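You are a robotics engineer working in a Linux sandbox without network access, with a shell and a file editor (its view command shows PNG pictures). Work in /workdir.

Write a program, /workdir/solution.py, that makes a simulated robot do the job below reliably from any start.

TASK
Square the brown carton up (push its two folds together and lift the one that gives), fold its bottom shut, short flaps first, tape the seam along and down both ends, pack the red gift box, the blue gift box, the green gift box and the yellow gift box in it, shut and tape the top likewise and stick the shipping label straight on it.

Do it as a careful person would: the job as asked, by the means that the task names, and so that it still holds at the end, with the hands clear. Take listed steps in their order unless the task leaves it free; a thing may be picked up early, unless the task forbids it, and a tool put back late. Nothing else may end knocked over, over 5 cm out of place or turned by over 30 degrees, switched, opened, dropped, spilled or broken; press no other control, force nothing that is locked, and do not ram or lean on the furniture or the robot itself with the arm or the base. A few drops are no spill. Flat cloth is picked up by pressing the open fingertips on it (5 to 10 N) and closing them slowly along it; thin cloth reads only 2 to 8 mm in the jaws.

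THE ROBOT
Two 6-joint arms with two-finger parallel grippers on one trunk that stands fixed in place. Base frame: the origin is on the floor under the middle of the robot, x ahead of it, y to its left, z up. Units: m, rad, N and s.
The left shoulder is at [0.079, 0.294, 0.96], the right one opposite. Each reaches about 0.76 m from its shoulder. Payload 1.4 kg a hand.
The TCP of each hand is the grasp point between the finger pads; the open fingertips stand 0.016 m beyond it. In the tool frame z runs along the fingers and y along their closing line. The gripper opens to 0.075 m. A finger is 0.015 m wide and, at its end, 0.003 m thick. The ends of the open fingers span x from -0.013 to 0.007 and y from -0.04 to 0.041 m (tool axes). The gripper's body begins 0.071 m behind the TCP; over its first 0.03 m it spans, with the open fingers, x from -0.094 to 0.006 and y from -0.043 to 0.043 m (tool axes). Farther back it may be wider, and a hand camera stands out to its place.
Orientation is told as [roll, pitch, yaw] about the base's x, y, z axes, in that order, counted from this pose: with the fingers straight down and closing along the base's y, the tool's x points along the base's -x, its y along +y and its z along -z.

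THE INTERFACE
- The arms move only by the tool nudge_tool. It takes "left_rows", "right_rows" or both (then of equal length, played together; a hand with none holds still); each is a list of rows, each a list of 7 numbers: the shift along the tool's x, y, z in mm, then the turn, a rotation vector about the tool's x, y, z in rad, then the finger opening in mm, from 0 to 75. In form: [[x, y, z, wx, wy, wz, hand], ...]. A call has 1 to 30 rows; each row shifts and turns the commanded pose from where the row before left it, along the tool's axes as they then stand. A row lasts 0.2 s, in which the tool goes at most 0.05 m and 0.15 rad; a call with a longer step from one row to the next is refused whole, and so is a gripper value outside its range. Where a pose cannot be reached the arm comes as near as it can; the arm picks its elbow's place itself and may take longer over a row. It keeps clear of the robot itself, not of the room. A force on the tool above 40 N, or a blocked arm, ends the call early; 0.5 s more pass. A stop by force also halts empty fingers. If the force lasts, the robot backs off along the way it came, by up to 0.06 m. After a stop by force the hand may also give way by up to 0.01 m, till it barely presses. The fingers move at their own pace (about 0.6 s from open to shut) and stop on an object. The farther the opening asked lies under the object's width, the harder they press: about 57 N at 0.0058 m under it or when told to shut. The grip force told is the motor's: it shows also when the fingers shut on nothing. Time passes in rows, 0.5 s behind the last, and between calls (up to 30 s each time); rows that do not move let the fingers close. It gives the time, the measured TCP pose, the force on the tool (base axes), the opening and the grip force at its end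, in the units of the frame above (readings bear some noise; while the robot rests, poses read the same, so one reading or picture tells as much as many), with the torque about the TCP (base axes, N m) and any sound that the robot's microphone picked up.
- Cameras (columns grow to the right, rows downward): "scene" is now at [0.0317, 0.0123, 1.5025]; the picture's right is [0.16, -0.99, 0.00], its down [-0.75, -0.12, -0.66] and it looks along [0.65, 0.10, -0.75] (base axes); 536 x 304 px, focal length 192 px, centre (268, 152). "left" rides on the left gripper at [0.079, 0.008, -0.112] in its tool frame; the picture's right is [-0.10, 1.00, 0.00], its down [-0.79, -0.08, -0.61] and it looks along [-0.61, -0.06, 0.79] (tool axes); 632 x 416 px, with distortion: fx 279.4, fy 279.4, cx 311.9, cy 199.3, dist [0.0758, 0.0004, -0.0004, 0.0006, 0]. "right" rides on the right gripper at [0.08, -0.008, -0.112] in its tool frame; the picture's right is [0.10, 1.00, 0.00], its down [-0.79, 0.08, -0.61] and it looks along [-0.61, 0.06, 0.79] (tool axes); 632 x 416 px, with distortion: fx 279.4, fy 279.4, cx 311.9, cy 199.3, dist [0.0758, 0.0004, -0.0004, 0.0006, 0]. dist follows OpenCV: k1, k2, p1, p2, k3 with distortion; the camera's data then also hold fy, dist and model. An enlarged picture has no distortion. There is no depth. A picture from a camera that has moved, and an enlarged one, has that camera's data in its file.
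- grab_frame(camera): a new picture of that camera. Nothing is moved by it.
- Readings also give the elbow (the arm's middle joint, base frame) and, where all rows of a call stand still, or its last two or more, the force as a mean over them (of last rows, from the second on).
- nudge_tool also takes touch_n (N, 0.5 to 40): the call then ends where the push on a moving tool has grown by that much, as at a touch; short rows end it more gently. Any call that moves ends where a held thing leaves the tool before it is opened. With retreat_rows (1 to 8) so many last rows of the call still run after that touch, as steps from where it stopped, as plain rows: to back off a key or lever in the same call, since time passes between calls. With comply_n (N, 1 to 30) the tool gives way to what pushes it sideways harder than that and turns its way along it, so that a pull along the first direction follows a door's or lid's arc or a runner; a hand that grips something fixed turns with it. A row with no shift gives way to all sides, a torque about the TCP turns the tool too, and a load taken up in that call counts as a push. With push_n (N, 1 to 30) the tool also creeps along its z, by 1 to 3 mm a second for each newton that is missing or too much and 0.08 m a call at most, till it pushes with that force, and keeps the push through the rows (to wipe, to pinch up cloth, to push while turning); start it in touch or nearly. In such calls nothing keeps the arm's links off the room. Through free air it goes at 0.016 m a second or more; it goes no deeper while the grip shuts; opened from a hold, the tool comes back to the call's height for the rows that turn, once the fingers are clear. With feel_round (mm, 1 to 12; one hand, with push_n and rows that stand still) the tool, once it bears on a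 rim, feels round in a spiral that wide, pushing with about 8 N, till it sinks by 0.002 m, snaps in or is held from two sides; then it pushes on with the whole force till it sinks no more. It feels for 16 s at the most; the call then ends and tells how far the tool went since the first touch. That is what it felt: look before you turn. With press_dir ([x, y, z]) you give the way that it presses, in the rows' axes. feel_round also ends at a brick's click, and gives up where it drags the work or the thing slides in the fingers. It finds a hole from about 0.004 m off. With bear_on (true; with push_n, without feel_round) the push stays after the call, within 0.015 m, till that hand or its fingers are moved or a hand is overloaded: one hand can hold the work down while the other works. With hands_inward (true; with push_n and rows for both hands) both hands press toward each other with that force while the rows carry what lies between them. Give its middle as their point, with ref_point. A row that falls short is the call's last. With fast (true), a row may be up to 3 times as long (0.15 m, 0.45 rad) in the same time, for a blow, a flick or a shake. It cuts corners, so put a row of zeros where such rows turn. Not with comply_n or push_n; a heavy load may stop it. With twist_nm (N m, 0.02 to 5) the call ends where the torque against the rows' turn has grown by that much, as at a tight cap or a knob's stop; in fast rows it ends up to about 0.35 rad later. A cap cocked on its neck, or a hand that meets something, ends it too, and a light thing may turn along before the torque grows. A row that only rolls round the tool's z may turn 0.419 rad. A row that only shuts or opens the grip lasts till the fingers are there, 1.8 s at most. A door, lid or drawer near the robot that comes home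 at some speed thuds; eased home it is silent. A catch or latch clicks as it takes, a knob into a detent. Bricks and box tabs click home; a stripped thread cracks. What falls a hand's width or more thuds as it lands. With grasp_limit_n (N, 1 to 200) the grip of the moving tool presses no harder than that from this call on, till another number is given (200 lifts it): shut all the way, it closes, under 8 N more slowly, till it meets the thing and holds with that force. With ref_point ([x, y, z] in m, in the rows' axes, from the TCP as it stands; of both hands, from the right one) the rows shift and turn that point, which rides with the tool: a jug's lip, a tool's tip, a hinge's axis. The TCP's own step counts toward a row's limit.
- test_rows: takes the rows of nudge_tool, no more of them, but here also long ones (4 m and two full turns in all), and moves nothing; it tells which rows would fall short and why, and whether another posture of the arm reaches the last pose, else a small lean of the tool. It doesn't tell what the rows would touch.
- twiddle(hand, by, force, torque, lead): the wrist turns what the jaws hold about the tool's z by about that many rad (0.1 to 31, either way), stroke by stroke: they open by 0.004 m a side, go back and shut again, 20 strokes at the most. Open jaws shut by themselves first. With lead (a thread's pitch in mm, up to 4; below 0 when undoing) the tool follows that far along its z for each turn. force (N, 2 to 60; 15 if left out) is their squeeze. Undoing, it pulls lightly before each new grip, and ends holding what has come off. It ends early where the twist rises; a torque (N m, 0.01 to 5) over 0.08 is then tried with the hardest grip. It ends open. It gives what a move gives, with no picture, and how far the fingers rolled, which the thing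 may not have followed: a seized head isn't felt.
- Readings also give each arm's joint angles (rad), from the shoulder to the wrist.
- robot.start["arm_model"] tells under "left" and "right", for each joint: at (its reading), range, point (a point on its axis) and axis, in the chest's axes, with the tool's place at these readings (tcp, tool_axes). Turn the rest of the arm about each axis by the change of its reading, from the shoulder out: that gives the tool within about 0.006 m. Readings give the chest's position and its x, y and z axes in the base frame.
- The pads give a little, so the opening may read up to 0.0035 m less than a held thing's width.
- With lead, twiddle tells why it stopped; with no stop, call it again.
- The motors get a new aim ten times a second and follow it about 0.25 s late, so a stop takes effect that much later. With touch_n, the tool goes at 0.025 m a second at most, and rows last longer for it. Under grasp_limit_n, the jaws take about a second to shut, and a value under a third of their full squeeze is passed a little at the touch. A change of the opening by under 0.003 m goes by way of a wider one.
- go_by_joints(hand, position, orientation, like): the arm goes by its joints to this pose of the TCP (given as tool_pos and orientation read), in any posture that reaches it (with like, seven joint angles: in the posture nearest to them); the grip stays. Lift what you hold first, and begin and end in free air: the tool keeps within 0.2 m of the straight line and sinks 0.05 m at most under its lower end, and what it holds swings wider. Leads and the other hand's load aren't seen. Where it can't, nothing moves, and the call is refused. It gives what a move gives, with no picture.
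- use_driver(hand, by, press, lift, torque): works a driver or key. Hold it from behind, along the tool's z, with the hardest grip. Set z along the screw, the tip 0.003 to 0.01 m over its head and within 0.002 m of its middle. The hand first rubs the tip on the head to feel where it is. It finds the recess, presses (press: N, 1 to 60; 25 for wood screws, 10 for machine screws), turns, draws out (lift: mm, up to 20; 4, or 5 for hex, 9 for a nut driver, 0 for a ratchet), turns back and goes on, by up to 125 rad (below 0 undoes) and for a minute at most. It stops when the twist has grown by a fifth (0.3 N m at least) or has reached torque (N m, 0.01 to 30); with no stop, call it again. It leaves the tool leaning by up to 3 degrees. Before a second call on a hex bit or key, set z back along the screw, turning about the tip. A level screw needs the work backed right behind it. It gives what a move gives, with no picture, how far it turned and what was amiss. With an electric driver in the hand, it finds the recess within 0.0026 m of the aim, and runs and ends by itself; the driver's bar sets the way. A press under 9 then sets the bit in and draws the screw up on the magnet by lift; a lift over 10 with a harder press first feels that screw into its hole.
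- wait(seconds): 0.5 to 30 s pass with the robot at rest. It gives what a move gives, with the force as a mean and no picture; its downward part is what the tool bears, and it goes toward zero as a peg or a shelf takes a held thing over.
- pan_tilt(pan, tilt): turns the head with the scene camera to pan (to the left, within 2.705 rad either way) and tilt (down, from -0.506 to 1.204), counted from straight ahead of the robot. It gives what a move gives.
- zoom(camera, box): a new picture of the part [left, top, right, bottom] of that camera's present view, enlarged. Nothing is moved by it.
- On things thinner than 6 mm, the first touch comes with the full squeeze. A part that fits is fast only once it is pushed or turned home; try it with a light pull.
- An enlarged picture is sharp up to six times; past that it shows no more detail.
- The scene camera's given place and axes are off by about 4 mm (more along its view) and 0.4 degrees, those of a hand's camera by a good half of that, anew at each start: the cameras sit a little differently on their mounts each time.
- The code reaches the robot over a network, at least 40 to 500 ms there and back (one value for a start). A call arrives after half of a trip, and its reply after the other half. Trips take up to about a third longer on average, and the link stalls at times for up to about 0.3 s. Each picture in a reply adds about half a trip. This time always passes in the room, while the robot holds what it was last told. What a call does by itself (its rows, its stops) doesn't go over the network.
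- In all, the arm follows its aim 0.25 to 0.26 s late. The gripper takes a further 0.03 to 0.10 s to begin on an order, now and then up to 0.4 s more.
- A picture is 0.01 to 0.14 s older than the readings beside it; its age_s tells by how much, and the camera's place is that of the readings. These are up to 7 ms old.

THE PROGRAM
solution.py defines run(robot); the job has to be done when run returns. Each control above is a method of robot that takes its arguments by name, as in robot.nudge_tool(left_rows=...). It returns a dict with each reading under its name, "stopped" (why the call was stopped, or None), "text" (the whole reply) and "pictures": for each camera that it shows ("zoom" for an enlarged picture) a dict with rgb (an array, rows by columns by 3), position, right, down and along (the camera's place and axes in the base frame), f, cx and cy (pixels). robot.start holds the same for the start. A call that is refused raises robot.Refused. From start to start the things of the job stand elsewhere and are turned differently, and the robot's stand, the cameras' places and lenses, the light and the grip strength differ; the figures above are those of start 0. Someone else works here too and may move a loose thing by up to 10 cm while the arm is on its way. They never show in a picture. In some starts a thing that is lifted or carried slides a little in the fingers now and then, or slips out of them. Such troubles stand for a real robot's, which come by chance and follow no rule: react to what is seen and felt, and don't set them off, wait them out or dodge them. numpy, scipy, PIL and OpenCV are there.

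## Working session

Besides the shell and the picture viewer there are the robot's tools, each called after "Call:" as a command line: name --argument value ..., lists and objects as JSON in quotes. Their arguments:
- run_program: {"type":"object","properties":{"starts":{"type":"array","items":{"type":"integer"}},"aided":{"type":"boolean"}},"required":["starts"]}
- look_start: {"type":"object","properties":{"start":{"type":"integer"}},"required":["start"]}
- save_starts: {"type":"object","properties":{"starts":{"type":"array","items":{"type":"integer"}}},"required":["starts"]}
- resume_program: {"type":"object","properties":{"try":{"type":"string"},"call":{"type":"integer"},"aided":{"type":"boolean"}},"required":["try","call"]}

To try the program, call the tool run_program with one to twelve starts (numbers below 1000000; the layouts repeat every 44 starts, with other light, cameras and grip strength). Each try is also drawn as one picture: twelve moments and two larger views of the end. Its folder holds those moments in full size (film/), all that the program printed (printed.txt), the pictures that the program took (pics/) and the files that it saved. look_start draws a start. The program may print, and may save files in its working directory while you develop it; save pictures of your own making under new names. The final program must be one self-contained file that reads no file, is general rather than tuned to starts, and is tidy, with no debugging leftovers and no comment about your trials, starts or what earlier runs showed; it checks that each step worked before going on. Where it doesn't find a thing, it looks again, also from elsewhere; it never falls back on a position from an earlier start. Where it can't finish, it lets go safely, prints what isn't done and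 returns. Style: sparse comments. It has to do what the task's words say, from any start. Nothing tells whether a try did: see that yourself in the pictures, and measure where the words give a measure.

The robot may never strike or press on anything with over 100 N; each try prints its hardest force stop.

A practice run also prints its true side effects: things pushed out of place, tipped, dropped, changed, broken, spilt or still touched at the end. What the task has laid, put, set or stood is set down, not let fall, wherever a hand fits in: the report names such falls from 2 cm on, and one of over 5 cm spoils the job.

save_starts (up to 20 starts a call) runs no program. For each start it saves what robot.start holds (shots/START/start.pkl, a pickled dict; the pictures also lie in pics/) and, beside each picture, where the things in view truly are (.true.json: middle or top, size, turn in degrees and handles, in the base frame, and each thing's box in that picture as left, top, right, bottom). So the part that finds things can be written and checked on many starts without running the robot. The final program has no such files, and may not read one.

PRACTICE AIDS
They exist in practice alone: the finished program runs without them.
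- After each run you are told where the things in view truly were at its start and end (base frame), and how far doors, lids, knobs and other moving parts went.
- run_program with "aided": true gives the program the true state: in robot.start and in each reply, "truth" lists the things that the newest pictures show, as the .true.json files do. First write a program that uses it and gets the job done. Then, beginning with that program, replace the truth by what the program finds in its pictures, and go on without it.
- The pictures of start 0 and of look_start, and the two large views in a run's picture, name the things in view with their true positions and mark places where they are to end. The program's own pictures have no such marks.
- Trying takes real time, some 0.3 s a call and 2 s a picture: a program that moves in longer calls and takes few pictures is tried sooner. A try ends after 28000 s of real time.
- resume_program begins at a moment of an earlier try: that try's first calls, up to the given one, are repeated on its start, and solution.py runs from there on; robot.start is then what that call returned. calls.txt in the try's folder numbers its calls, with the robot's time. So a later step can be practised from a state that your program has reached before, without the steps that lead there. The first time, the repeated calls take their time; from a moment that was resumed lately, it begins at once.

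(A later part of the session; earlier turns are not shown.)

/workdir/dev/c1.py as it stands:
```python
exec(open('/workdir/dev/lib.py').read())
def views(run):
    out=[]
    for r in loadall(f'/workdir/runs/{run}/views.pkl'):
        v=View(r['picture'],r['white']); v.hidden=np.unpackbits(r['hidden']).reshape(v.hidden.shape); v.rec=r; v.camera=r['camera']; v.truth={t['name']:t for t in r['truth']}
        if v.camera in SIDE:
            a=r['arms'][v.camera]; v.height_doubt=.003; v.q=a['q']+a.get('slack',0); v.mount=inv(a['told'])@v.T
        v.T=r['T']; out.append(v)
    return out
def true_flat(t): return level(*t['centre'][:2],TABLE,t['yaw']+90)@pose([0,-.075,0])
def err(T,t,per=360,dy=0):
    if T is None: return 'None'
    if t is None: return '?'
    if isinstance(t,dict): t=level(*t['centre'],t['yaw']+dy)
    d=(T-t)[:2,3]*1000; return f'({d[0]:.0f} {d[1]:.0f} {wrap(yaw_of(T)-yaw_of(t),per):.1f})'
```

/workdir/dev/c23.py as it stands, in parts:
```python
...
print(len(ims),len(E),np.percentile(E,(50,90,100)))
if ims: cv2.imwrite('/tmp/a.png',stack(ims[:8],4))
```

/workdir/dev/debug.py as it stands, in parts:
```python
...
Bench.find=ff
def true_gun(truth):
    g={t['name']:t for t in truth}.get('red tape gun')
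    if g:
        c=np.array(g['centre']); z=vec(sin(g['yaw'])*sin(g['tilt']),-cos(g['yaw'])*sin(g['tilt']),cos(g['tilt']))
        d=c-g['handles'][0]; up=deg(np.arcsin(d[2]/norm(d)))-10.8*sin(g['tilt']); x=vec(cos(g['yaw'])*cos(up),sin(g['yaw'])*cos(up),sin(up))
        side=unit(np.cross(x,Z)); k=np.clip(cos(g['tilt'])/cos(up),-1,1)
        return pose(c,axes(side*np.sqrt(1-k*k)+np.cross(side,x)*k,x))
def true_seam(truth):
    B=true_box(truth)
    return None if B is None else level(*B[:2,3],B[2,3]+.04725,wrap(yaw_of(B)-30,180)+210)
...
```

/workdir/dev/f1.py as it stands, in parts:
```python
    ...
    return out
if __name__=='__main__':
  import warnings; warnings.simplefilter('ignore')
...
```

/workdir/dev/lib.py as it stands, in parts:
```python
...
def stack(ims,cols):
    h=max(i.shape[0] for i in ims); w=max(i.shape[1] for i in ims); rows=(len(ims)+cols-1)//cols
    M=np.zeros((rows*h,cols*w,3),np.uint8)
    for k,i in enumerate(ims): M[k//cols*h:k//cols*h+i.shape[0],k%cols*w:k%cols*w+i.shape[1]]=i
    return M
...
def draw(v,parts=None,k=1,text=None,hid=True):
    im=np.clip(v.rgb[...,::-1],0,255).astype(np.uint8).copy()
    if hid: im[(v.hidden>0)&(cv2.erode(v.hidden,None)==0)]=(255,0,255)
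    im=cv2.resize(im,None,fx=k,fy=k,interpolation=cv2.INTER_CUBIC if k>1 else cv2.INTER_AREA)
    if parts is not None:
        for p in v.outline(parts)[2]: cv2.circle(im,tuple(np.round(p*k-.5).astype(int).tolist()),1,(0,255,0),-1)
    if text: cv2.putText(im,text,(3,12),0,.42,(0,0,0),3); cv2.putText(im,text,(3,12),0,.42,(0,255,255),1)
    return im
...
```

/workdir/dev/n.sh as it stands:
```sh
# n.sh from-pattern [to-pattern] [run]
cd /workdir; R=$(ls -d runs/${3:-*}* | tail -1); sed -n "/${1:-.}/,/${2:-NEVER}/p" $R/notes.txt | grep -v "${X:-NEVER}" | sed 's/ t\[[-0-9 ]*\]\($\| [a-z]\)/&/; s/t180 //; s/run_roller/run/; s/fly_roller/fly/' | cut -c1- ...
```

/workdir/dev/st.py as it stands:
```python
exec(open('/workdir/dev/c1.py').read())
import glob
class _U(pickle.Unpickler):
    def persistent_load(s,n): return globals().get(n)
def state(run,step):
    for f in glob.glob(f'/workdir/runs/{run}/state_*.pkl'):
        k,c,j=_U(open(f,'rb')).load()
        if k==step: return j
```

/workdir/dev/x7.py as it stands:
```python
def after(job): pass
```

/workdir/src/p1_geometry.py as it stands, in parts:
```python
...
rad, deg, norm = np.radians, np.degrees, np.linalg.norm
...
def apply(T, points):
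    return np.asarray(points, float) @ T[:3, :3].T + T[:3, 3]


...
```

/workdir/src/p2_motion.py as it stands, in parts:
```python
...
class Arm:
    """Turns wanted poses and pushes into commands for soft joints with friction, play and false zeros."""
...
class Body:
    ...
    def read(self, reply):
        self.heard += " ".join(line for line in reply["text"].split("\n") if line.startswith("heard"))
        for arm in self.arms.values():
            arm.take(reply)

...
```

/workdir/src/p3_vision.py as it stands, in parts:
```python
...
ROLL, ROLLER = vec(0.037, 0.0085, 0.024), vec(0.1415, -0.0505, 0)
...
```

```bash
cd /workdir && for n in 47 67; do X="^   hold\|take_gun" W=135 bash dev/n.sh "== 18" "FAILED" 063_start$n | sed 's/ d(0 0)//; s/ b\[[-0-9 ]*\]//' | tail -32; done;  X="^   hold\|take_gun" W=135 bash dev/n.sh "== 18" "FAILED" 061_start55 | sed 's/ d(0 0)//; s/ b\[[-0-9 ]*\]//' | tail -25; cat dev/f2.py; python3 dev/f2.py 063
```

```text
== 18 tape the top @452 1065s
   found tape gun (532 -480 769) 10
 #463 tape_seam:1745 r(549 52 871) e(0 -6 -10) F(2 1 -4) w22 B(413 4 787) y22 t0 w88 t[90 - - 90]
 #466 fly:1660 (-136 5 -25) p71 T(-134 -26 -29) B(412 4 787) y22 t0 w88 t[90 90 88 90]
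 #467 bear_down:1663 l(407 10 842) e(3 10 -1) F(-1 -1 13) w75 B(412 4 787) y22 t0 w88 t[90 90 87 90]
 #468 press_tail:1678 (-120 4 -18) p75 T(-125 -27 -20) B(412 4 787) y22 t0 w88 t[90 90 87 90]
 #469 inch:1671 (-119 4 -25) p75 T(-125 -27 -26) B(412 4 787) y22 t0 w88 t[90 90 87 90]
 #470 inch:1671 (-119 4 -28) p75 T(-125 -27 -29) B(412 4 787) y22 t0 w88 t[90 90 87 90]
 #471 inch:1671 (-119 3 -32) p75 T(-124 -30 -33) B(412 4 787) y22 t0 w88 t[90 90 86 90]
 #472 inch:1671 (-119 3 -35) p75 T(-123 -31 -36) B(412 4 787) y22 t0 w88 t[90 90 86 90]
 #473 inch:1671 (-119 2 -40) p75 T(-124 -31 -41) B(412 4 787) y22 t0 w88 t[90 90 86 90]
 #474 inch:1671 (-119 1 -42) p75 T(-124 -32 -44) B(412 4 787) y22 t0 w88 t[90 90 86 90]
 #475 inch:1671 (-118 -0 -46) p75 T(-126 -33 -48) B(412 4 787) y22 t0 w88 t[90 90 86 90]
 #476 inch:1671 (-118 -0 -44) p75 T(-124 -34 -46) B(412 4 787) y22 t0 w88 t[90 90 86 90]
 #477 inch:1671 (-119 -1 -36) p74 T(-124 -33 -37) B(412 4 787) y22 t0 w88 t[90 90 86 90]
 #478 inch:1671 (-119 -1 -30) p73 T(-125 -33 -31) B(412 4 787) y22 t0 w88 t[90 90 86 90]
 #479 inch:1671 (-119 -1 -24) p72 T(-122 -33 -25) B(412 4 787) y22 t0 w88 t[90 90 86 90]
 #480 inch:1671 (-119 -1 -16) p71 T(-125 -32 -18) B(412 4 787) y22 t0 w88 t[90 90 86 90]
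FAILED tape the top Trouble('the tape does not take hold') tape_seam:1749 tape_far_end:1701 need_tape:1656
== 18 tape the top @488 1076s
   found tape gun (531 -477 769) 35
 #499 tape_seam:1745 r(541 53 875) e(4 -7 -6) F(1 0 -4) w22 B(398 6 787) y22 t0 w88 t[90 90 89 90]
 #502 fly:1660 (-141 6 -24) p75 T(-123 -99 -12) B(398 6 787) y22 t0 w88 t[90 90 89 90]
 #503 bear_down:1663 l(396 5 843) e(4 1 0) F(-1 1 13) w75 B(398 6 787) y22 t0 w88 t[90 90 89 90]
 #504 press_tail:1678 (-125 2 -25) p81 T(-117 -101 -12) B(398 6 787) y22 t0 w88 t[90 90 89 90]
 #505 inch:1671 (-124 2 -39) p82 T(-118 -101 -29) B(398 6 787) y22 t0 w88 t[90 90 89 90]
 #506 inch:1671 (-121 1 -29) p82 T(-118 -101 -16) B(398 6 787) y22 t0 w88 t[90 90 89 90]
 #507 inch:1671 (-122 1 -27) p81 T(-118 -100 -16) B(398 6 787) y22 t0 w88 t[90 90 89 90]
 #508 inch:1671 (-121 1 -32) p82 T(-118 -99 -21) B(398 6 787) y22 t0 w88 t[90 90 89 90]
 #509 inch:1671 (-121 1 -33) p82 T(-118 -99 -21) B(398 6 787) y22 t0 w88 t[90 90 89 90]
 #510 inch:1671 (-120 1 -40) p82 T(-118 -99 -27) B(398 6 787) y22 t0 w88 t[90 90 89 90]
 #511 inch:1671 (-120 1 -42) p82 T(-117 -98 -31) B(398 6 787) y22 t0 w88 t[90 90 89 90]
 #512 inch:1671 (-120 0 -44) p82 T(-118 -99 -33) B(398 6 787) y22 t0 w88 t[90 90 89 90]
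 #513 inch:1671 (-119 0 -51) p82 T(-119 -101 -38) B(398 6 787) y22 t0 w88 t[90 90 89 90]
 #514 inch:1671 (-118 1 -45) p82 T(-118 -101 -32) B(398 6 787) y22 t0 w88 t[90 90 89 90]
 #515 inch:1671 (-118 1 -40) p81 T(-119 -103 -26) B(398 6 787) y22 t0 w88 t[90 90 89 90]
 #516 inch:1671 (-118 1 -32) p80 T(-119 -102 -19) B(398 6 787) y22 t0 w88 t[90 90 89 90]
 #517 inch:1671 (-117 1 -29) p80 T(-119 -105 -14) B(398 6 787) y22 t0 w88 t[90 90 89 90]
 #518 inch:1671 (-118 1 -20) p78 T(-119 -108 -4) B(398 6 787) y22 t0 w88 t[90 90 89 90]
FAILED tape the top Trouble('the tape does not take hold') tape_seam:1749 tape_far_end:1701 need_tape:1656
== 18 tape the top @494 987s
   found tape gun (382 -370 769) 2
 #504 tape_seam:1746 r(565 -408 887) e(-3 -3 -3) F(-3 1 -5) w22 B(411 9 787) y21 t0 w89 t[90 90 - 90]
 #505 tape_seam:1750 r(546 51 872) e(2 -6 -9) F(-2 -0 -4) w22 B(411 9 787) y21 t0 w89 t[90 90 - 90]
 #508 fly:1661 (-141 5 -25) p72 T(-134 -33 -21) B(411 9 787) y21 t0 w89 t[90 90 87 90]
 #509 bear_down:1664 l(400 10 837) e(1 9 -5) F(-0 -1 12) w75 B(411 9 787) y21 t0 w89 t[90 90 86 90]
 #510 press_tail:1679 (-122 2 -31) p77 T(-124 -33 -25) B(411 9 787) y21 t0 w89 t[90 90 85 90]
 #511 inch:1672 (-122 2 -30) p77 T(-125 -32 -25) B(411 9 787) y21 t0 w89 t[90 90 85 90]
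 #512 inch:1672 (-122 2 -31) p77 T(-124 -33 -25) B(411 9 787) y21 t0 w89 t[90 90 85 90]
 #513 inch:1672 (-122 1 -32) p77 T(-126 -32 -27) B(411 9 787) y21 t0 w89 t[90 90 85 90]
 #514 inch:1672 (-122 1 -34) p77 T(-126 -32 -29) B(411 9 787) y21 t0 w89 t[90 90 85 90]
 #515 inch:1672 (-122 1 -38) p77 T(-124 -32 -33) B(411 9 787) y21 t0 w89 t[90 90 85 90]
 #516 inch:1672 (-122 1 -39) p77 T(-125 -32 -35) B(411 9 787) y21 t0 w89 t[90 90 85 90]
 #517 inch:1672 (-121 0 -42) p77 T(-124 -33 -37) B(411 9 787) y21 t0 w89 t[90 90 85 90]
 #518 inch:1672 (-121 -0 -43) p77 T(-124 -33 -37) B(411 9 787) y21 t0 w89 t[90 90 85 90]
 #519 inch:1672 (-122 -0 -44) p77 T(-125 -33 -39) B(411 9 787) y21 t0 w89 t[90 90 85 90]
 #520 inch:1672 (-121 -1 -48) p77 T(-123 -34 -42) B(411 9 787) y21 t0 w89 t[90 90 85 90]
 #521 inch:1672 (-121 -1 -48) p77 T(-124 -34 -42) B(411 9 787) y21 t0 w89 t[90 90 85 90]
 #522 inch:1672 (-121 -0 -43) p76 T(-124 -33 -38) B(411 9 787) y21 t0 w89 t[90 90 85 90]
 #523 inch:1672 (-122 1 -36) p74 T(-125 -32 -31) B(411 9 787) y21 t0 w89 t[90 90 85 90]
 #524 inch:1672 (-122 1 -31) p74 T(-126 -33 -27) B(411 9 787) y21 t0 w89 t[90 90 85 90]
 #525 inch:1672 (-123 1 -24) p73 T(-124 -32 -19) B(411 9 787) y21 t0 w89 t[90 90 85 90]
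 #526 inch:1672 (-123 1 -17) p71 T(-125 -32 -12) B(411 9 787) y21 t0 w89 t[90 90 85 90]
FAILED tape the top Trouble('the tape does not take hold') tape_seam:1752 tape_far_end:1702 need_tape:1657
exec(open('/workdir/dev/st.py').read())
import re
for run in sorted(os.listdir('/workdir/runs')):
    if not run.startswith(tuple(sys.argv[1:])): continue
    L=open(f'/workdir/runs/{run}/notes.txt').read().split('\n'); M={m['call']:m for m in loadall(f'/workdir/runs/{run}/moves.pkl')}
    for i,l in enumerate(L):
        if 'press_tail' in l and '(-' in l[:28] and not l.startswith('FAILED'):
            o=run[4:]+(' top' if ' t0 ' in l else ' bot')
            for k in (i-2,i,i+1):
                m=re.match(r' #(\d+) \S+ (\(.*?\)) (p\d+)',L[k])
                if m:
                    a=M[int(m[1])]['arms']['right']; o+=f" | {m[2]} {m[3]}"+(' L'+' '.join(f'{v:.1f}' for v in a['lead'][1:4]) if k==i else '')
            print(o)
start21 bot | (-135 1 -32) p76 | (-121 -0 -24) p77 L-1.0 1.0 -1.0 | (-120 -1 -28) p77
start21 top | (-145 5 -20) p72 | (-124 3 -18) p77 L0.7 -0.7 0.7 | (-124 2 -36) p77
start22 bot | (-139 -2 -15) p76 | (-121 -3 -26) p79 L-1.0 1.0 -1.0 | (-121 -3 -27) p79
start22 top | (-135 -0 -29) p76 | (-121 -4 -32) p80 L0.7 -0.7 0.7 | (-121 -4 -30) p79
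start44 bot | (-142 1 -22) p74 | (-122 -3 -28) p79 L0.7 -0.7 0.7 | (-121 -4 -25) p79
start44 bot | (-139 -0 -23) p73 | (-127 -1 -20) p76 L0.7 -0.7 0.7 | (-125 -1 -30) p77
start45 bot | (-137 -0 -20) p75 | (-122 -0 -18) p79 L0.7 -0.7 0.7 | (-120 -0 -22) p79
start45 top | (-139 -1 -22) p73 | (-125 -3 -20) p78 L1.0 -1.0 1.0 | (-124 -4 -23) p79
start47 bot | (-139 1 -18) p73 | (-122 0 -14) p77 L0.7 -0.7 0.7 | (-121 0 -19) p77
start47 top | (-136 5 -25) p71 | (-120 4 -18) p75 L0.7 -0.7 0.7 | (-119 4 -25) p75
start47 top | (-136 2 -23) p73 | (-124 2 -25) p74 L-1.0 1.0 -1.0 | (-124 2 -25) p74
start49 bot | (-145 1 -6) p75 | (-127 1 -16) p78 L-1.0 1.0 -1.0 | (-126 0 -22) p78
start49 top | (-145 -0 -12) p73 | (-130 -1 -20) p77 L0.7 -0.7 0.7 | (-130 -2 -29) p78
start60 bot | (-135 1 -37) p79 | (-121 -1 -24) p77 L-1.0 1.0 1.0 | (-121 -1 -26) p77
start60 top | (-138 5 -32) p74 | (-122 -1 -22) p78 L0.7 -0.7 0.7 | (-122 -1 -34) p78
start62 bot | (-143 2 -15) p76 | (-125 1 -21) p79 L-1.0 1.0 -1.0 | (-125 1 -24) p78
start62 top | (-144 0 -7) p73 | (-127 -1 -18) p79 L1.0 -1.0 1.0 | (-126 -1 -28) p80
start67 bot | (-139 0 -29) p75 | (-131 -1 -17) p77 L0.7 -0.7 0.7 | (-120 -1 -31) p80
start67 top | (-141 6 -24) p75 | (-125 2 -25) p81 L1.0 -1.0 1.0 | (-124 2 -39) p82
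start67 top | (-142 -2 -8) p73 | (-131 -5 -24) p79 L1.0 -1.0 1.0 | (-130 -3 -25) p79
start68 bot | (-142 1 -22) p74 | (-123 -0 -19) p79 L0.7 -0.7 0.7 | (-121 -1 -30) p79
start68 top | (-137 0 -27) p76 | (-126 -2 -23) p80 L1.0 -1.0 1.0 | (-126 -1 -38) p81
```

```bash
cd /workdir && cat > dev/c24.py <<'E'
# held gun fits against truth
exec(open('/workdir/dev/st.py').read())
s=open('/workdir/dev/x7.py').read(); exec(s[s.index('def true_gun'):s.index('def true_seam')])
def cases(prefixes):
    for run in sorted(os.listdir('/workdir/runs')):
        if not run.startswith(prefixes) or not os.path.exists(f'/workdir/runs/{run}/views.pkl'): continue
        V=[v for v in views(run) if v.rec['by'].startswith(('see_gun','sg'))]
        for v,h in zip(V,V[1:]):
            if v.camera=='scene' and h.camera=='right': yield run,v,h
def arm_of(d):
    a=Arm.__new__(Arm); a.__dict__.update(d); return a
if __name__=='__main__' and 'c24' in sys.argv[0]:
  ims=[]; E=[]
  for run,v,h in cases(tuple(sys.argv[1:])):
    G=true_gun(v.rec['truth']); 
    if G is None: continue
    a,b=arm_of(v.rec['arms']['right']),arm_of(h.rec['arms']['right'])
    e0,e1=((x.end-apply(G,ROLLER))*1000 for x in (a,b)); E.append(e1)
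    if norm(e0)>19 or norm(e1)>13:
        print(run,v.rec['call'],'prior',e0.round(),'seen',e1.round(),'w',round(a.width,1))
        ims+=[draw(v,text=run),cv2.resize(draw(h,hid=False),(462,304))]
  print(len(E),np.std(E,0)); cv2.imwrite('/tmp/a.png',stack(ims[:12],4))
E
rm -f /tmp/a.png; python3 dev/c24.py 063 061_start55
```

```text
Traceback (most recent call last):
  File "/workdir/dev/c24.py", line 3, in <module>
    s=open('/workdir/dev/x7.py').read(); exec(s[s.index('def true_gun'):s.index('def true_seam')])
                                                ~~~~~~~^^^^^^^^^^^^^^^^
ValueError: substring not found
```

```bash
cd /workdir && sed -i "s|dev/x7.py').read(); exec|dev/debug.py').read(); exec|" dev/c24.py; python3 dev/c24.py 063 061_start55
```

```text
061_start55 506 prior [ 26. -56.  -4.] seen [ 19. -36.  -5.] w 21.9
063_start22 239 prior [-2. -9.  0.] seen [  1. -18.   2.] w 21.7
063_start22 246 prior [  2. -19.  -2.] seen [-3. -4.  1.] w 21.7
063_start44 208 prior [12.  9.  1.] seen [13.  7. -1.] w 22.0
063_start47 464 prior [ 38. -77.  -6.] seen [ 19. -32.  -4.] w 21.7
063_start67 500 prior [ 52. -90.  -6.] seen [ 52. -90.  -6.] w 21.8
89 [ 7.6757 11.1069  2.6105]
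```

View /tmp/a.png

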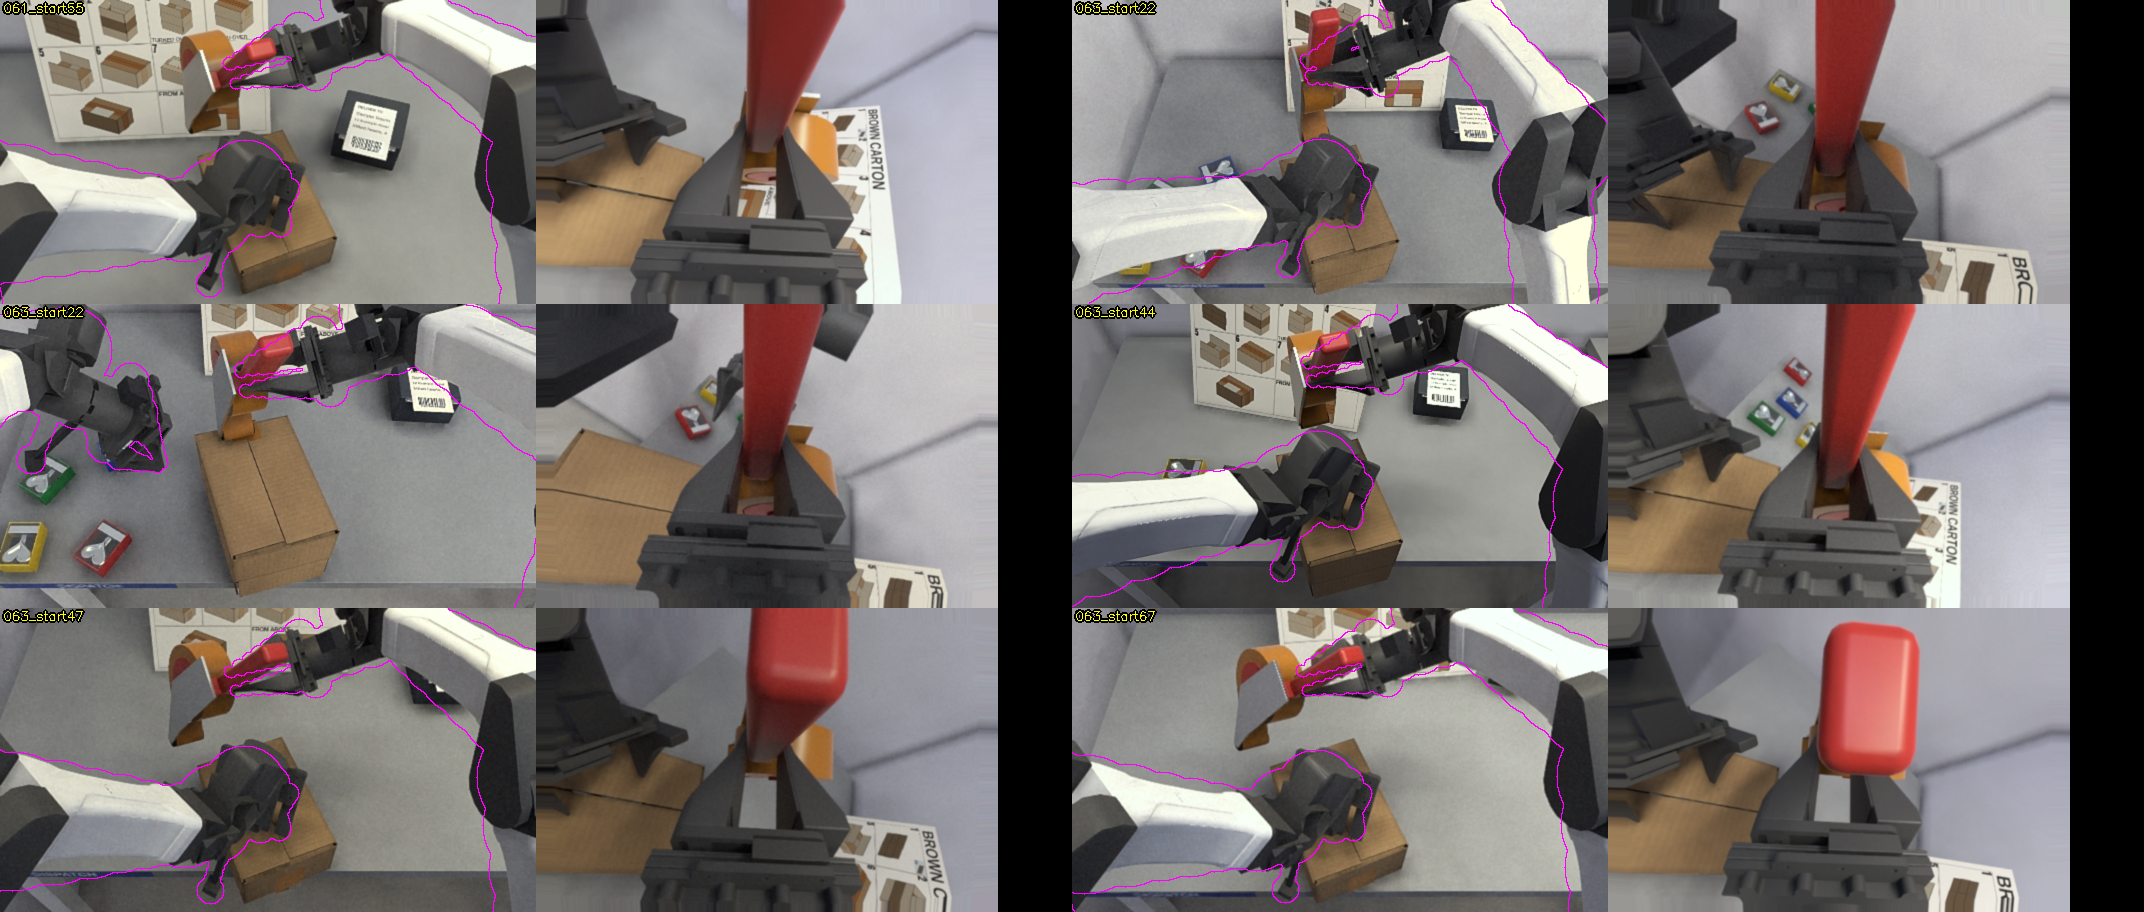

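```bash
cd /workdir && X="^   hold\|take_gun\|lay_gun\|park" W=135 bash dev/n.sh "FAILED" "NEVER" 063_start44 | sed 's/ d(0 0)//; s/ t\[[-0-9 ]*\]//' | head -64; cat src/p7_fold.py
```

```text
FAILED tape the bottom Trouble('the tape has parted early') tape_seam:1750 tape_top:1713 need_tape:1656
 #232 fly:1660 (-95 2 84) p46 T(-86 -4 85) B(379 -15 861) y20 w88 b[90 90 90 90]
   found tape gun (564 -450 769) 2
 #242 withdraw:1878 l(392 -20 917) e(3 -3 2) F(-1 2 3) w75 B(379 -15 861) y20 w88 b[90 90 90 90]
 #243 withdraw:1878 r(345 -355 1166) e(0 1 -0) F(-0 -1 -0) w75 B(379 -15 861) y20 w88 b[90 90 90 90]
 #244 withdraw:1881 l(373 -7 962) e(5 -1 -2) F(0 1 -2) w75 B(379 -15 861) y20 w88 b[90 90 90 90]
   box True (383 -10 861) 21  (90 90 90 90) | B(379 -15 861) y20 w88 b[90 90 90 90]
   box True (383 -10 861) 21  (90 90 90 90) | B(379 -15 861) y20 w88 b[90 90 90 90]
 #249 hold_shut:1461 l(377 -11 979) e(-2 1 -7) F(-2 4 -2) w75 B(379 -15 861) y20 w88 b[90 90 90 90]
 #250 hold_shut:1462 l(376 -7 915) e(-2 5 -1) F(-1 4 12) w75 B(386 -31 861) y20 w88 b[90 90 90 90]
   found tape gun (564 -450 769) 2
 #261 tape_seam:1745 r(522 41 946) e(-1 -1 -8) F(1 0 -3) w22 B(387 -32 861) y20 t179 w88 b[90 - 90 90]
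 #264 fly:1660 (-139 -0 -23) p73 T(-134 -1 -24) B(387 -33 861) y20 t179 w88 b[90 90 90 90]
 #265 bear_down:1663 l(382 -3 914) e(4 9 -2) F(-2 2 14) w75 B(387 -32 861) y20 w88 b[90 90 90 90]
 #266 press_tail:1678 (-127 -1 -20) p76 T(-124 -0 -20) B(387 -32 861) y20 w88 b[90 90 90 90] rip
 #267 inch:1671 (-125 -1 -30) p77 T(-124 0 -31) B(386 -32 861) y20 t179 w88 b[90 90 90 90]
 #268 inch:1671 (-125 -1 -30) p77 T(-125 0 -31) B(386 -32 861) y20 t179 w88 b[90 90 90 90]
 #269 inch:1671 (-125 -1 -32) p77 T(-125 0 -33) B(386 -32 861) y20 t179 w88 b[90 90 90 90]
 #270 inch:1671 (-125 -1 -32) p76 T(-125 -0 -33) B(386 -32 861) y20 w88 b[90 90 90 90]
 #271 inch:1671 (-126 -1 -37) p77 T(-124 -0 -38) B(386 -32 861) y20 w88 b[90 90 90 90]
 #272 inch:1671 (-125 -1 -41) p77 T(-124 -0 -41) B(386 -32 861) y20 t179 w88 b[90 90 90 90] rip
 #273 inch:1671 (-125 -1 -41) p76 T(-125 1 -41) B(386 -32 861) y20 t179 w88 b[90 90 90 90]
 #274 inch:1671 (-125 -0 -33) p75 T(-125 0 -34) B(386 -33 861) y20 t179 w88 b[90 90 90 90] rip
 #275 inch:1671 (-125 2 -26) p74 T(-124 2 -27) B(386 -33 861) y20 t179 w88 b[90 90 90 90]
 #276 inch:1671 (-125 1 -18) p73 T(-123 -2 -19) B(386 -33 861) y20 t179 w88 b[90 90 90 90] rip
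 #277 inch:1671 (-124 1 -11) p72 T(-123 -1 -11) B(385 -33 861) y20 t179 w88 b[90 90 90 90]
 #278 fly:1660 (-128 -0 19) p69 T(-121 -3 18) B(386 -33 861) y20 w88 b[90 90 90 90]
 #279 bear_down:1663 l(385 -2 914) e(7 10 -3) F(-2 2 14) w75 B(386 -33 861) y20 t179 w88 b[90 90 90 90]
 #282 fly:1660 (-102 -0 24) p65 T(-97 -6 28) B(386 -33 861) y20 t179 w88 b[90 90 90 90] rip
 #283 run:1646 (-93 1 7) p66 T(-88 -5 12) B(386 -33 861) y20 w88 b[90 90 90 90] rip
 #284 run:1646 (-92 1 6) p62 d(-5 -0) T(-86 -5 11) B(386 -33 861) y20 w88 b[90 90 90 90]
 #285 tape_top:1714 l(372 -6 944) e(7 4 -2) F(2 -1 -0) w75 B(381 -41 861) y28 w88 b[90 90 90 90] rip
 #286 tape_top:1715 l(397 122 952) e(1 -3 -3) F(-3 -0 -2) w40 B(380 -40 861) y28 w88 b[90 90 90 90]
 #289 run:1646 (-75 -3 9) p57 d(-4 -1) T(-75 -3 12) B(380 -39 861) y27 w88 b[90 90 90 90] rip, rip
 #290 run:1646 (-56 -4 9) p55 d(-1 0) T(-54 -2 12) B(380 -38 861) y28 w88 b[90 90 90 90] rip
 #291 run:1646 (-36 -5 9) p52 d(3 2) T(-34 -3 12) B(380 -38 861) y28 w88 b[90 90 90 90] rip
 #292 run:1646 (-15 -5 9) p50 d(5 3) T(-15 -1 12) B(380 -38 861) y28 w88 b[90 90 90 90] rip
 #293 run:1646 (5 -5 10) p48 d(5 5) T(7 -1 12) B(380 -38 861) y28 w88 b[90 90 90 90] rip
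 #294 run:1646 (22 -4 10) p46 d(5 7) T(22 -0 12) B(380 -38 861) y28 w88 b[90 90 90 90] rip
 #295 run:1646 (39 -3 10) p45 d(5 8) T(41 1 12) B(380 -38 861) y28 w88 b[90 90 90 90] rip
 #296 tape_top:1720 l(432 2 929) e(-0 0 -6) F(-3 2 -2) w40 B(379 -38 861) y27 w88 b[90 90 90 90]
 #297 tape_top:1721 l(433 2 914) e(1 -0 -1) F(-1 0 14) w40 B(382 -43 861) y27 w88 b[90 90 90 90]
 #300 run:1646 (56 -2 11) p43 d(5 9) T(55 -4 12) B(382 -44 861) y27 w88 b[90 90 90 90] rip
 #301 run:1646 (73 -2 12) p41 d(6 10) T(72 -5 11) B(382 -44 861) y28 w88 b[90 90 90 90] rip
 #302 run:1646 (90 -3 11) p41 d(7 10) T(89 -6 11) B(383 -44 861) y27 w88 b[90 90 90 90]
 #303 run:1646 (101 -2 12) p40 d(7 11) T(100 -6 11) B(383 -45 861) y27 w88 b[90 90 90 90] rip
 #304 fly:1660 (139 -3 -17) p41 T(141 -8 -20) B(383 -45 861) y27 w88 b[90 90 90 90]
 #305 bear_down:1663 l(433 0 912) e(0 -1 -3) F(1 1 17) w40 B(383 -45 861) y27 w88 b[90 90 90 90]
 #306 press_tail:1678 (125 1 -18) p38 T(128 -5 -20) B(383 -44 861) y27 w88 b[90 90 90 90] rip
 #307 inch:1671 (122 2 -21) p37 T(126 -5 -24) B(383 -44 861) y27 w88 b[90 90 90 90] rip
 #308 inch:1671 (122 2 -24) p37 T(127 -6 -27) B(383 -44 861) y27 w88 b[90 90 90 90]
 #309 inch:1671 (122 3 -30) p37 T(126 -5 -32) B(383 -44 861) y27 w88 b[90 90 90 90]
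 #310 inch:1671 (123 2 -33) p37 T(127 -6 -34) B(383 -45 861) y27 w88 b[90 90 90 90]
 #311 inch:1671 (122 1 -36) p37 T(127 -7 -38) B(383 -45 861) y27 w88 b[90 90 90 90]
 #312 inch:1671 (122 1 -40) p37 T(127 -6 -43) B(383 -45 861) y27 w88 b[90 90 90 90] rip
 #313 run:1646 (123 2 -41) p43 T(128 -3 -45) B(383 -45 861) y27 w88 b[90 90 90 90]
 #314 run:1646 (121 2 -39) p46 d(-2 -1) T(126 -3 -41) B(383 -45 861) y27 w88 b[90 90 90 90]
 #315 run:1646 (123 2 -38) p50 d(-3 -2) T(129 -3 -40) B(383 -45 861) y27 w88 b[90 90 90 90] snap
 #316 bear_down:1663 l(433 0 911) e(1 -1 -4) F(0 1 15) w40 B(383 -45 861) y27 w88 b[90 90 90 90]
FAILED tape the bottom Trouble('the right hand cannot reach its work') tape_seam:1751 tape_near_end:1733 fly:1660 move:384


# ---------------------------------------------------------------- folding

LYING, BOTTOM_UP, UPRIGHT = TABLE + vec(0.0785, 0.121, 0.0475)
LONG_FLAP = {"left": 1, "right": 3}
EDGE_HOLD = {"left": -0.03, "right": 0.082}
FLAP_PITCH = {"left": -4, "right": -22}


class Folder(Packer):
    def bring_flat(self):
        for slack in np.linspace(0.9, 1.9, 9):
            self.park()
            flat = self.find_flat()
            if within(flat, self.place, 0.012 * slack, 4 * slack):
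                return
            shift, twist = (self.place - flat)[:2, 3], np.clip(-yaw_of(flat), -45, 45)

            def hand(side, s, up=0.0):
                frame = level(*(flat[:2, 3] + s * shift), TABLE + 0.011 + up, twist * (s ** 1.5 - 0.5))
                spot = apply(frame, 0.095 * SIDE[side] * Y)
                return self.arms[side].eased(resting(spot, rot(X, -20 * SIDE[side]) @ rot(Y, np.interp(spot[0], (0.33, 0.55), (0, -35))) @ DOWN))

            self.hop(TABLE + 0.15, **both(lambda side: hand(side, 0, 0.025)), jaw=0)
            self.move(**both(lambda side: hand(side, 0)), speed=0.04, push=both(lambda side: -2 * Z))
            shares = np.linspace(0, 1, 3 + int(norm(shift) / 0.03 + abs(twist) / 15))[1:]
            self.rub(3, **both(lambda side: [shifted(hand(side, s), self.arms[side].miss * [1, 1, 0]) for s in shares]), speed=0.04)
            self.move(**both(lambda side: hand(side, 1, 0.03)), speed=0.06)
            self.flat = slid(flat, (*shift, twist))
        raise Trouble("the flat carton does not slide to the work place")

    def stop(self, y, z):
        return self.flat @ tip([0, y, z], rot(X, -35) @ DOWN)

    def lifter(self, y, z):
        return self.flat @ tip([0, y, z], rot(X, 30) @ DOWN)

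    def raise_fold(self, force):
        """The left hand stands against one fold; the right pushes the other toward it and lifts it."""
        F, R, stop, lifter = self.flat, self.flat[:3, :3], self.stop, self.lifter
        felt = lambda: [apply(inv(F), arm.end) for arm in (self.left, self.right)]

        def lift(angles, speed):
            pushes = np.interp(angles, (7, 20, 40, 60, 80), (force, 0.74 * force, 9, 4, 1))
            self.move(left=self.left.goal, right=[lifter(fold + 0.148 * (1 - cos(a)), 0.001 + 0.135 * sin(a)) for a in angles], speed=speed,
                      push={"left": [R @ vec(0, -0.7 * f * cos(a), -12) for f, a in zip(pushes, angles)],
                            "right": [R @ rot(X, -a) @ vec(0, f, 1.5) for f, a in zip(pushes, angles)]})
            return norm(self.right.miss) < 0.035

        self.hop(TABLE + 0.15, left=stop(0.203, 0.025), right=lifter(-0.207, 0.025), jaw={"left": 0, "right": 11}, exact=True)
        self.move(left=stop(0.203, 0), right=lifter(-0.207, 0.002), speed=0.03, push=both(lambda side: -2 * Z), rest=1)
        (_, _, left_z), (_, _, right_z) = felt()
        self.move(left=[stop(0.2, left_z + 0.003), stop(0.186, left_z + 0.002)], right=[lifter(y, right_z) for y in (-0.203, -0.194)],
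                  speed=0.02, push={"left": [0 * Y, R @ -Y], "right": [0 * Y, R @ Y]}, rest=1)
        self.move(left=stop(felt()[0][1], left_z), push={"left": R @ vec(0, -2, -12)})
        self.move(left=self.left.goal, right=[lifter(-0.194, right_z)] * 5, rest=2,
                  push={"left": R @ vec(0, -4, -12), "right": [R @ vec(0, f, -1) for f in range(3, 8)]})
        fold = felt()[1][1]
        self.move(left=self.left.goal, right=[lifter(fold, right_z)] * 6,
                  push={"left": [R @ vec(0, -0.7 * f, -12) for f in np.linspace(9, force, 6)], "right": [R @ vec(0, f, -1) for f in np.linspace(9, force, 6)]})
        return norm(self.right.miss) < 0.025 and lift((7, 12, 20), 0.025) and lift((30, 40, 50, 60), 0.04) and lift((70, 80, 91), 0.05)

    def raise_again(self):
        """The same for a carton that has sprung back part of the way."""
        arc = lambda a, back=0.0, up=0.0: self.lifter(-0.021 - 0.15 * cos(a) - back, 0.004 + 0.15 * sin(a) + up)
        self.hop(TABLE + 0.2, left=self.stop(0.193, 0.04), right=arc(self.opening, 0.015, 0.04), jaw={"left": 0, "right": 44}, exact=True)
        self.move(left=[self.stop(0.191, 0)] * 2, right=arc(self.opening, 0.015), speed=0.03, push={"left": [0 * Z, -10 * Z]})
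        self.move(right=[arc(a) for a in np.linspace(self.opening, 94, 7)] + [arc(94, up=-0.015)], speed=0.03, rest=1)
        return norm(self.right.miss) < 0.035

    def overbend(self):
        """Leans the walls over the other way, so that they spring back to square. Pressing down keeps their foot from sliding."""
        wall = lambda a: self.lifter(*(vec(0, -0.037, 0.003) + rot(X, -a) @ vec(0, -0.135, -0.003))[1:])
        top = lambda a, up=0.0: self.stop(0.023 - 0.147 * cos(a), 0.007 + 0.147 * sin(a) + up)
        way_round = [self.left.eased(self.stop(y, z), 0.03) for y, z in ((0.2, 0.025), (0.215, 0.06), (0.28, 0.11), (0.28, 0.19))]
        self.move(left=way_round, right=self.right.goal, push={"right": -4 * Z})
        self.move(left=top(118, 0.045), right=[wall(a) for a in (100, 110, 116)], jaw={"left": 0, "right": 11}, push={"right": [-2 * Z, 0 * Z]})
        self.move(left=[top(118), top(125)], speed=0.04)
        self.move(right=self.lifter(-0.14, 0.14))
        self.move(left=[top(135), top(142)], speed=0.04, rest=20)
        self.move(left=[top(a) for a in (135, 125, 115, 105)] + [top(105, 0.04)], speed=0.06)

    def square(self):
        for force in (21, 24, 26, 19, 26, 24):
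            self.find_tube()
            if self.opening > 72 and self.box[1, 3] > 0.095:
                self.push_box("left", 0, self.box[1, 3] - 0.06, 0.006)
                self.find_tube()
            if self.opening > 72:
                self.find_box()
                return
            if self.box is None:
                self.bring_flat()
                self.clear_gifts()
            if self.raise_fold(force) if self.box is None else self.raise_again():
                self.overbend()
            else:
                self.move(**both(lambda side: shifted(self.arms[side].goal, vec(0, 0.02 * SIDE[side], 0.05))), speed=0.06)
            self.box = self.flat @ lying(90)
        raise Trouble("the carton does not open")

    def facing(self, axis):
        """A level frame in the carton's middle whose y runs leftward along this axis of the carton."""
        x, y, _ = self.box[:3, axis] * np.sign(self.box[1, axis])
        return level(*self.box[:3, 3], deg(np.arctan2(y, x)) - 90)

    def push_box(self, side, axis, distance, height):
        s, frame = SIDE[side], shifted(self.facing(axis), (TABLE - self.box[2, 3]) * Z)
        pusher = lambda d, up=0.0: frame @ tip([0, s * (HALF[axis] + 0.008 - d), height + up], rot(X, -35 * s) @ DOWN)
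        self.hop(TABLE + 0.17, **{side: [pusher(-0.02, 0.07), pusher(-0.02, 0.025)]}, jaw=0, exact=True)
        self.move(**{side: [pusher(-0.015), pusher(distance)]}, speed=0.03)
        self.move(**{side: pusher(distance - 0.03, 0.03)}, speed=0.05)
        self.box, self.flat = (shifted(T, -s * distance * frame[:3, 1]) for T in (self.box, self.flat))
        self.park()

    def roll(self, axis, yaw, leftmost=0.04):
        """Holds the carton by two walls, tips it forward by a quarter turn and sets it down with this axis at the given yaw."""
        B, start = self.box, self.facing(axis)
        corners = apply(inv(start), np.concatenate(self.carton()))
        end = level(self.place[0, 3], min(self.place[1, 3] + 0.05, leftmost), 0, yaw - 90)

        def frame(angle, up):
            T = blend(start, end, angle / 90) @ pose(R=rot(Y, angle))
            return shifted(T, (TABLE + up - apply(T, corners)[:, 2].min()) * Z)

        def hand(side, style, angle, up=0.0, out=0.003):
            (lean, swing), s = style, SIDE[side]
            d = rot(Y, -swing - max(0, angle - sweep)) @ -Z
            return frame(angle, up) @ tip(s * (HALF[axis] + BOARD + out) * Y, axes(sin(lean) * d - cos(lean) * s * Y, d))

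        def hands(angles, **where):
            return both(lambda s: [hand(s, styles[s][1], a, **where) for a in angles])

        def carry(angles, up, force, **options):
            self.move(**hands(angles, up=up), push=both(lambda s: [-force * SIDE[s] * frame(a, 0)[:3, 1] for a in angles]), **options)
            return (self.right.miss - self.left.miss)[1] < 0.035

        def ease(side, style):
            poses = [hand(side, style, a) for a in (30, 60, sweep)] + [hand(side, style, a, out=o) for a in (0, 90) for o in (0, 0.03)]
            free = room(np.concatenate([hand_balls(side, T, 55) for T in poses[3:]]), self.things())
            return min(0.2, self.arms[side].margin(*poses), 12 * free) - abs(style[0] - 35) / 150, style

        # Where the wrists cannot turn all the way, the carton turns the rest between the fingertips as it is set down.
        for sweep in (90, 84, 78, 72, 66):
            styles = both(lambda s: max(ease(s, style) for style in itertools.product((28, 35, 40), range(30, 76, 5))))
            if min(styles.values())[0] > 0.05:
                break
        clear = lambda angle, up: both(lambda s: [self.arms[s].eased(T, 0.06) for u in up for T in hands([angle], up=u, out=0.04)[s]])
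        self.swing(**clear(0, (0.09, 0) if self.left.goal[2, 3] > 1 else (0,)), jaw=55)
        self.move(**hands([0]), speed=0.04)
        if not carry([0], 0, 12, rest=2):
            raise Trouble("the carton is not between the hands")
        held = carry(np.linspace(0, sweep, 10), 0.018, 12, speed=0.08, spin=22)
        carry([sweep], 0, 8, speed=0.03)
        carry([90], -0.004, 4, speed=0.03, rest=2)
        self.move(**hands([90]), rest=1)
        self.move(**clear(90, (0,)), speed=0.05)
        self.box = frame(90, 0) @ inv(start) @ B
        self.box[:3, :3] = end[:3, :3] @ np.round(end[:3, :3].T @ self.box[:3, :3])
        self.find_box(*[] if held else [B])
        if abs(self.box[2, 2] - B[2, 2]) < 0.5:
            raise Trouble("the carton has slipped out of the hands")

    def turn_bottom_up(self):
        if self.box[2, 2] < 0.5:
            self.roll(0, 90)

    def turn_over(self):
        if self.upper.min() == 90:
            if self.box[2, 2] > 0.5:
                self.roll(1, 95)
            if self.box[2, 2] > -0.5:
                self.roll(1, 105, 0.08)
            self.box, self.upper, self.lower = self.box @ pose(R=rot(Y, 180)), OPEN, SHUT
        self.park()
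        self.find_box()

    def turn_box(self, goal):
        """Turns and slides the carton by a long flap. As that yields sideways, it is drawn along itself where possible."""
        for slack in (1, 1.5, 2, 2):
            start = self.box
            if within(start, goal, 0.012 * slack, 4 * slack):
                return
            hinge = pose([0, HALF[1] + BOARD / 2, HINGE[1]], rot(X, self.upper[LONG_FLAP["left"]]))
            hold, above = (hinge @ tip([0, 0, FLAP + up], rot(Y, -38) @ DOWN) for up in (-0.024, 0.03))
            ways = np.array([start[:3, 0], goal[:3, 0]])
            first, last = ways * np.linalg.lstsq(ways.T, (goal - start)[:3, 3:], rcond=0.3)[0]
            path = [blend(shifted(start, first), shifted(goal, -last), s) for s in np.linspace(0, 1, 9)] + [goal]
            self.hop((start @ above)[2, 3], right=start @ above, jaw=45, exact=True)
            self.confirm_box()
            self.move(right=start @ hold, speed=0.05, exact=True)
            self.grip("right", 0)
            self.move(right=[T @ hold for T in path], speed=0.06, spin=20, exact=True)
            self.box = goal
            self.grip("right", 45)
            self.move(right=goal @ above)
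            self.park()
            self.find_box()

    def turn_across(self):
        self.turn_box(level(np.clip(self.front + 0.06, 0.38, 0.41), 0.055, self.box[2, 3], 90))

    def turn_along(self):
        self.turn_box(level(0.382, -0.01, BOTTOM_UP, 17) if self.box[2, 3] > LYING else level(0.407, 0, UPRIGHT, 21))

    def crease_short_flaps(self, most):
        self.park()
        self.find_box()
        B = slid(self.box, (0, 0, -90))

        def hands(angles, off=0.006):
            return both(lambda s: [self.arms[s].eased(B @ tip(
                vec(0, SIDE[s] * 0.1118, HINGE[0]) + rot(X, SIDE[s] * a) @ vec(0, SIDE[s] * off, 0.055),
                axes(rot(X, -SIDE[s] * np.interp(a, (0, 60, 135), (50, 40, 20))) @ -Z, SIDE[s] * Y)), 0.03) for a in angles])

        self.swing(**hands([0], 0.06), jaw=0)
        self.confirm_box()
        self.move(**hands([0], 0.02), speed=0.08)
        self.move(**hands([0, 15, 30, 45]), speed=0.04)
        self.move(**hands(np.linspace(60, most, 7)), speed=0.05, rest=40)
        self.move(**hands([125, 100, 75, 55]), speed=0.08)
        self.move(**both(lambda s: self.arms[s].eased(shifted(self.arms[s].goal, vec(0, 0.08 * SIDE[s], 0.06)))))
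        self.upper = np.maximum(self.upper, (78, -90, 78, -90))
        self.park()
        self.find_box()

    def on_flap(self, side, inward, up, tilt=45, along=0.0):
        s = SIDE[side]
        return self.arms[side].eased(self.box @ tip([along, s * (0.0767 - inward), HINGE[1] + up], rot(X, -s * tilt) @ rot(Y, FLAP_PITCH[side]) @ DOWN))

    def beside_flap(self, side):
        return self.on_flap(side, -0.04, 0.1, 60, EDGE_HOLD[side])

    def on_edge(self, side, angle, up=0.0):
        return self.on_flap(side, FLAP * sin(angle) + 0.014, FLAP * cos(angle) + up, 60, EDGE_HOLD[side])

    def fold_long_flap(self, side, end, rest=0):
        """Leads a long flap over by pressing on its edge, which also keeps the carton from sliding."""
        def push(angle):
            down = min(9.0, 4 / max(sin(angle), 0.01))
            return self.box[:3, :3] @ vec(0, -SIDE[side] * (4 - down * sin(angle)) / cos(angle), -down)

        arm, start = self.arms[side], self.upper[LONG_FLAP[side]]
        if not arm.push.any():
            self.move(**{side: self.on_edge(side, start, 0.018)})
            self.move(**{side: self.on_edge(side, start)}, speed=0.03, push={side: push(start) * Z})
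        angles = np.linspace(start, end, 2 + int(abs(end - start) / 10))[1:]
        self.move(**{side: [self.on_edge(side, a) for a in angles]}, speed=0.03, push={side: [push(a) for a in angles]}, rest=rest)
        if not -0.02 < arm.miss[2] < 0.017:
            raise Trouble("a long flap does not fold")
        self.bend(side, end)

    def bend(self, side, angle):
        self.upper = np.where(np.arange(4) == LONG_FLAP[side], angle, self.upper)

    def crease_long_flap(self, side):
        self.fold_long_flap(side, 87, rest=20)
        self.move(**{side: [self.on_edge(side, 65), self.on_edge(side, 45, 0.015)]}, speed=0.08)
        self.bend(side, 48)

    def start_long_flap(self):
        """The left fingers lie across both short flaps and keep them down until the right long flap is over them."""
        R = rot(Z, np.clip(23 - yaw_of(self.box), 0, 10)) @ rot(Y, -38) @ rot(Z, 180) @ DOWN
        bar = lambda y, up: self.box @ tip([0.056, y, HINGE[0] - 0.012 + up], R)
        self.swing(left=bar(0.02, 0.115), right=self.beside_flap("right"), jaw=0, exact=True)
        self.confirm_box()
        self.move(left=[bar(0.02, 0.035), bar(0.032, 0)], speed=0.04, exact=True)
        self.fold_long_flap("right", 42)
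        self.move(left=[bar(0.026, 0.035), bar(0.026, 0.115)], speed=0.06)
        self.swing(left=[self.on_flap("left", -0.04, 0.11, 10), self.beside_flap("left")])

    def straddle(self, up):
        return self.left.eased(self.box @ resting([-0.005, 0, HINGE[1] + 0.002 + up], rot(Z, -45) @ rot(Y, -50) @ DOWN))

    def hold_shut(self):
        """Presses both long flaps down with the open left fingers, which stay there."""
        self.swing(left=self.straddle(0.07), jaw=75)
        self.move(left=self.straddle(0), speed=0.04, push={"left": -10 * Z}, rest=2)

    def shut_again(self):
        """Long flaps that no tape holds yet spring up when they are let go."""
        view = self.eyes.zoom(self.carton(), 0.08)
        self.upper = max(SHUT, SPRUNG, key=lambda upper: fit_on_table(view, {"card": carton_parts(upper, self.lower)}, self.box, (30, 16, 8, 4))[1])
        self.find_box()
        if self.upper.min() < 90:
            self.fold_long_flaps()
        else:
            self.hold_shut()

    def fold_long_flaps(self):
        if self.upper[LONG_FLAP["right"]] < 35:
            self.start_long_flap()
        else:
            self.swing(**both(self.beside_flap), jaw=0)
        self.crease_long_flap("right")
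        self.move(right=self.on_flap("right", 0.04, 0.06, along=0.055), speed=0.08)
        self.move(right=[self.on_flap("right", *at, along=0.055) for at in ((0.037, 0.03), (0.043, 0.005))], speed=0.04, push={"right": [-2 * Z, -7 * Z]})
        self.upper = np.maximum(self.upper, (90, -90, 90, 90))
        self.find_box(hands_free=False)
        self.crease_long_flap("left")
        self.hold_shut()
        self.swing(right=[self.on_flap("right", 0, 0.06), self.on_flap("right", -0.1, 0.06)])
        self.upper = SHUT
        self.park("right")
        if not self.find_box(hands_free=False) or abs(self.left.miss[2]) > 0.012:
            raise Trouble("the flaps do not lie flat")
```

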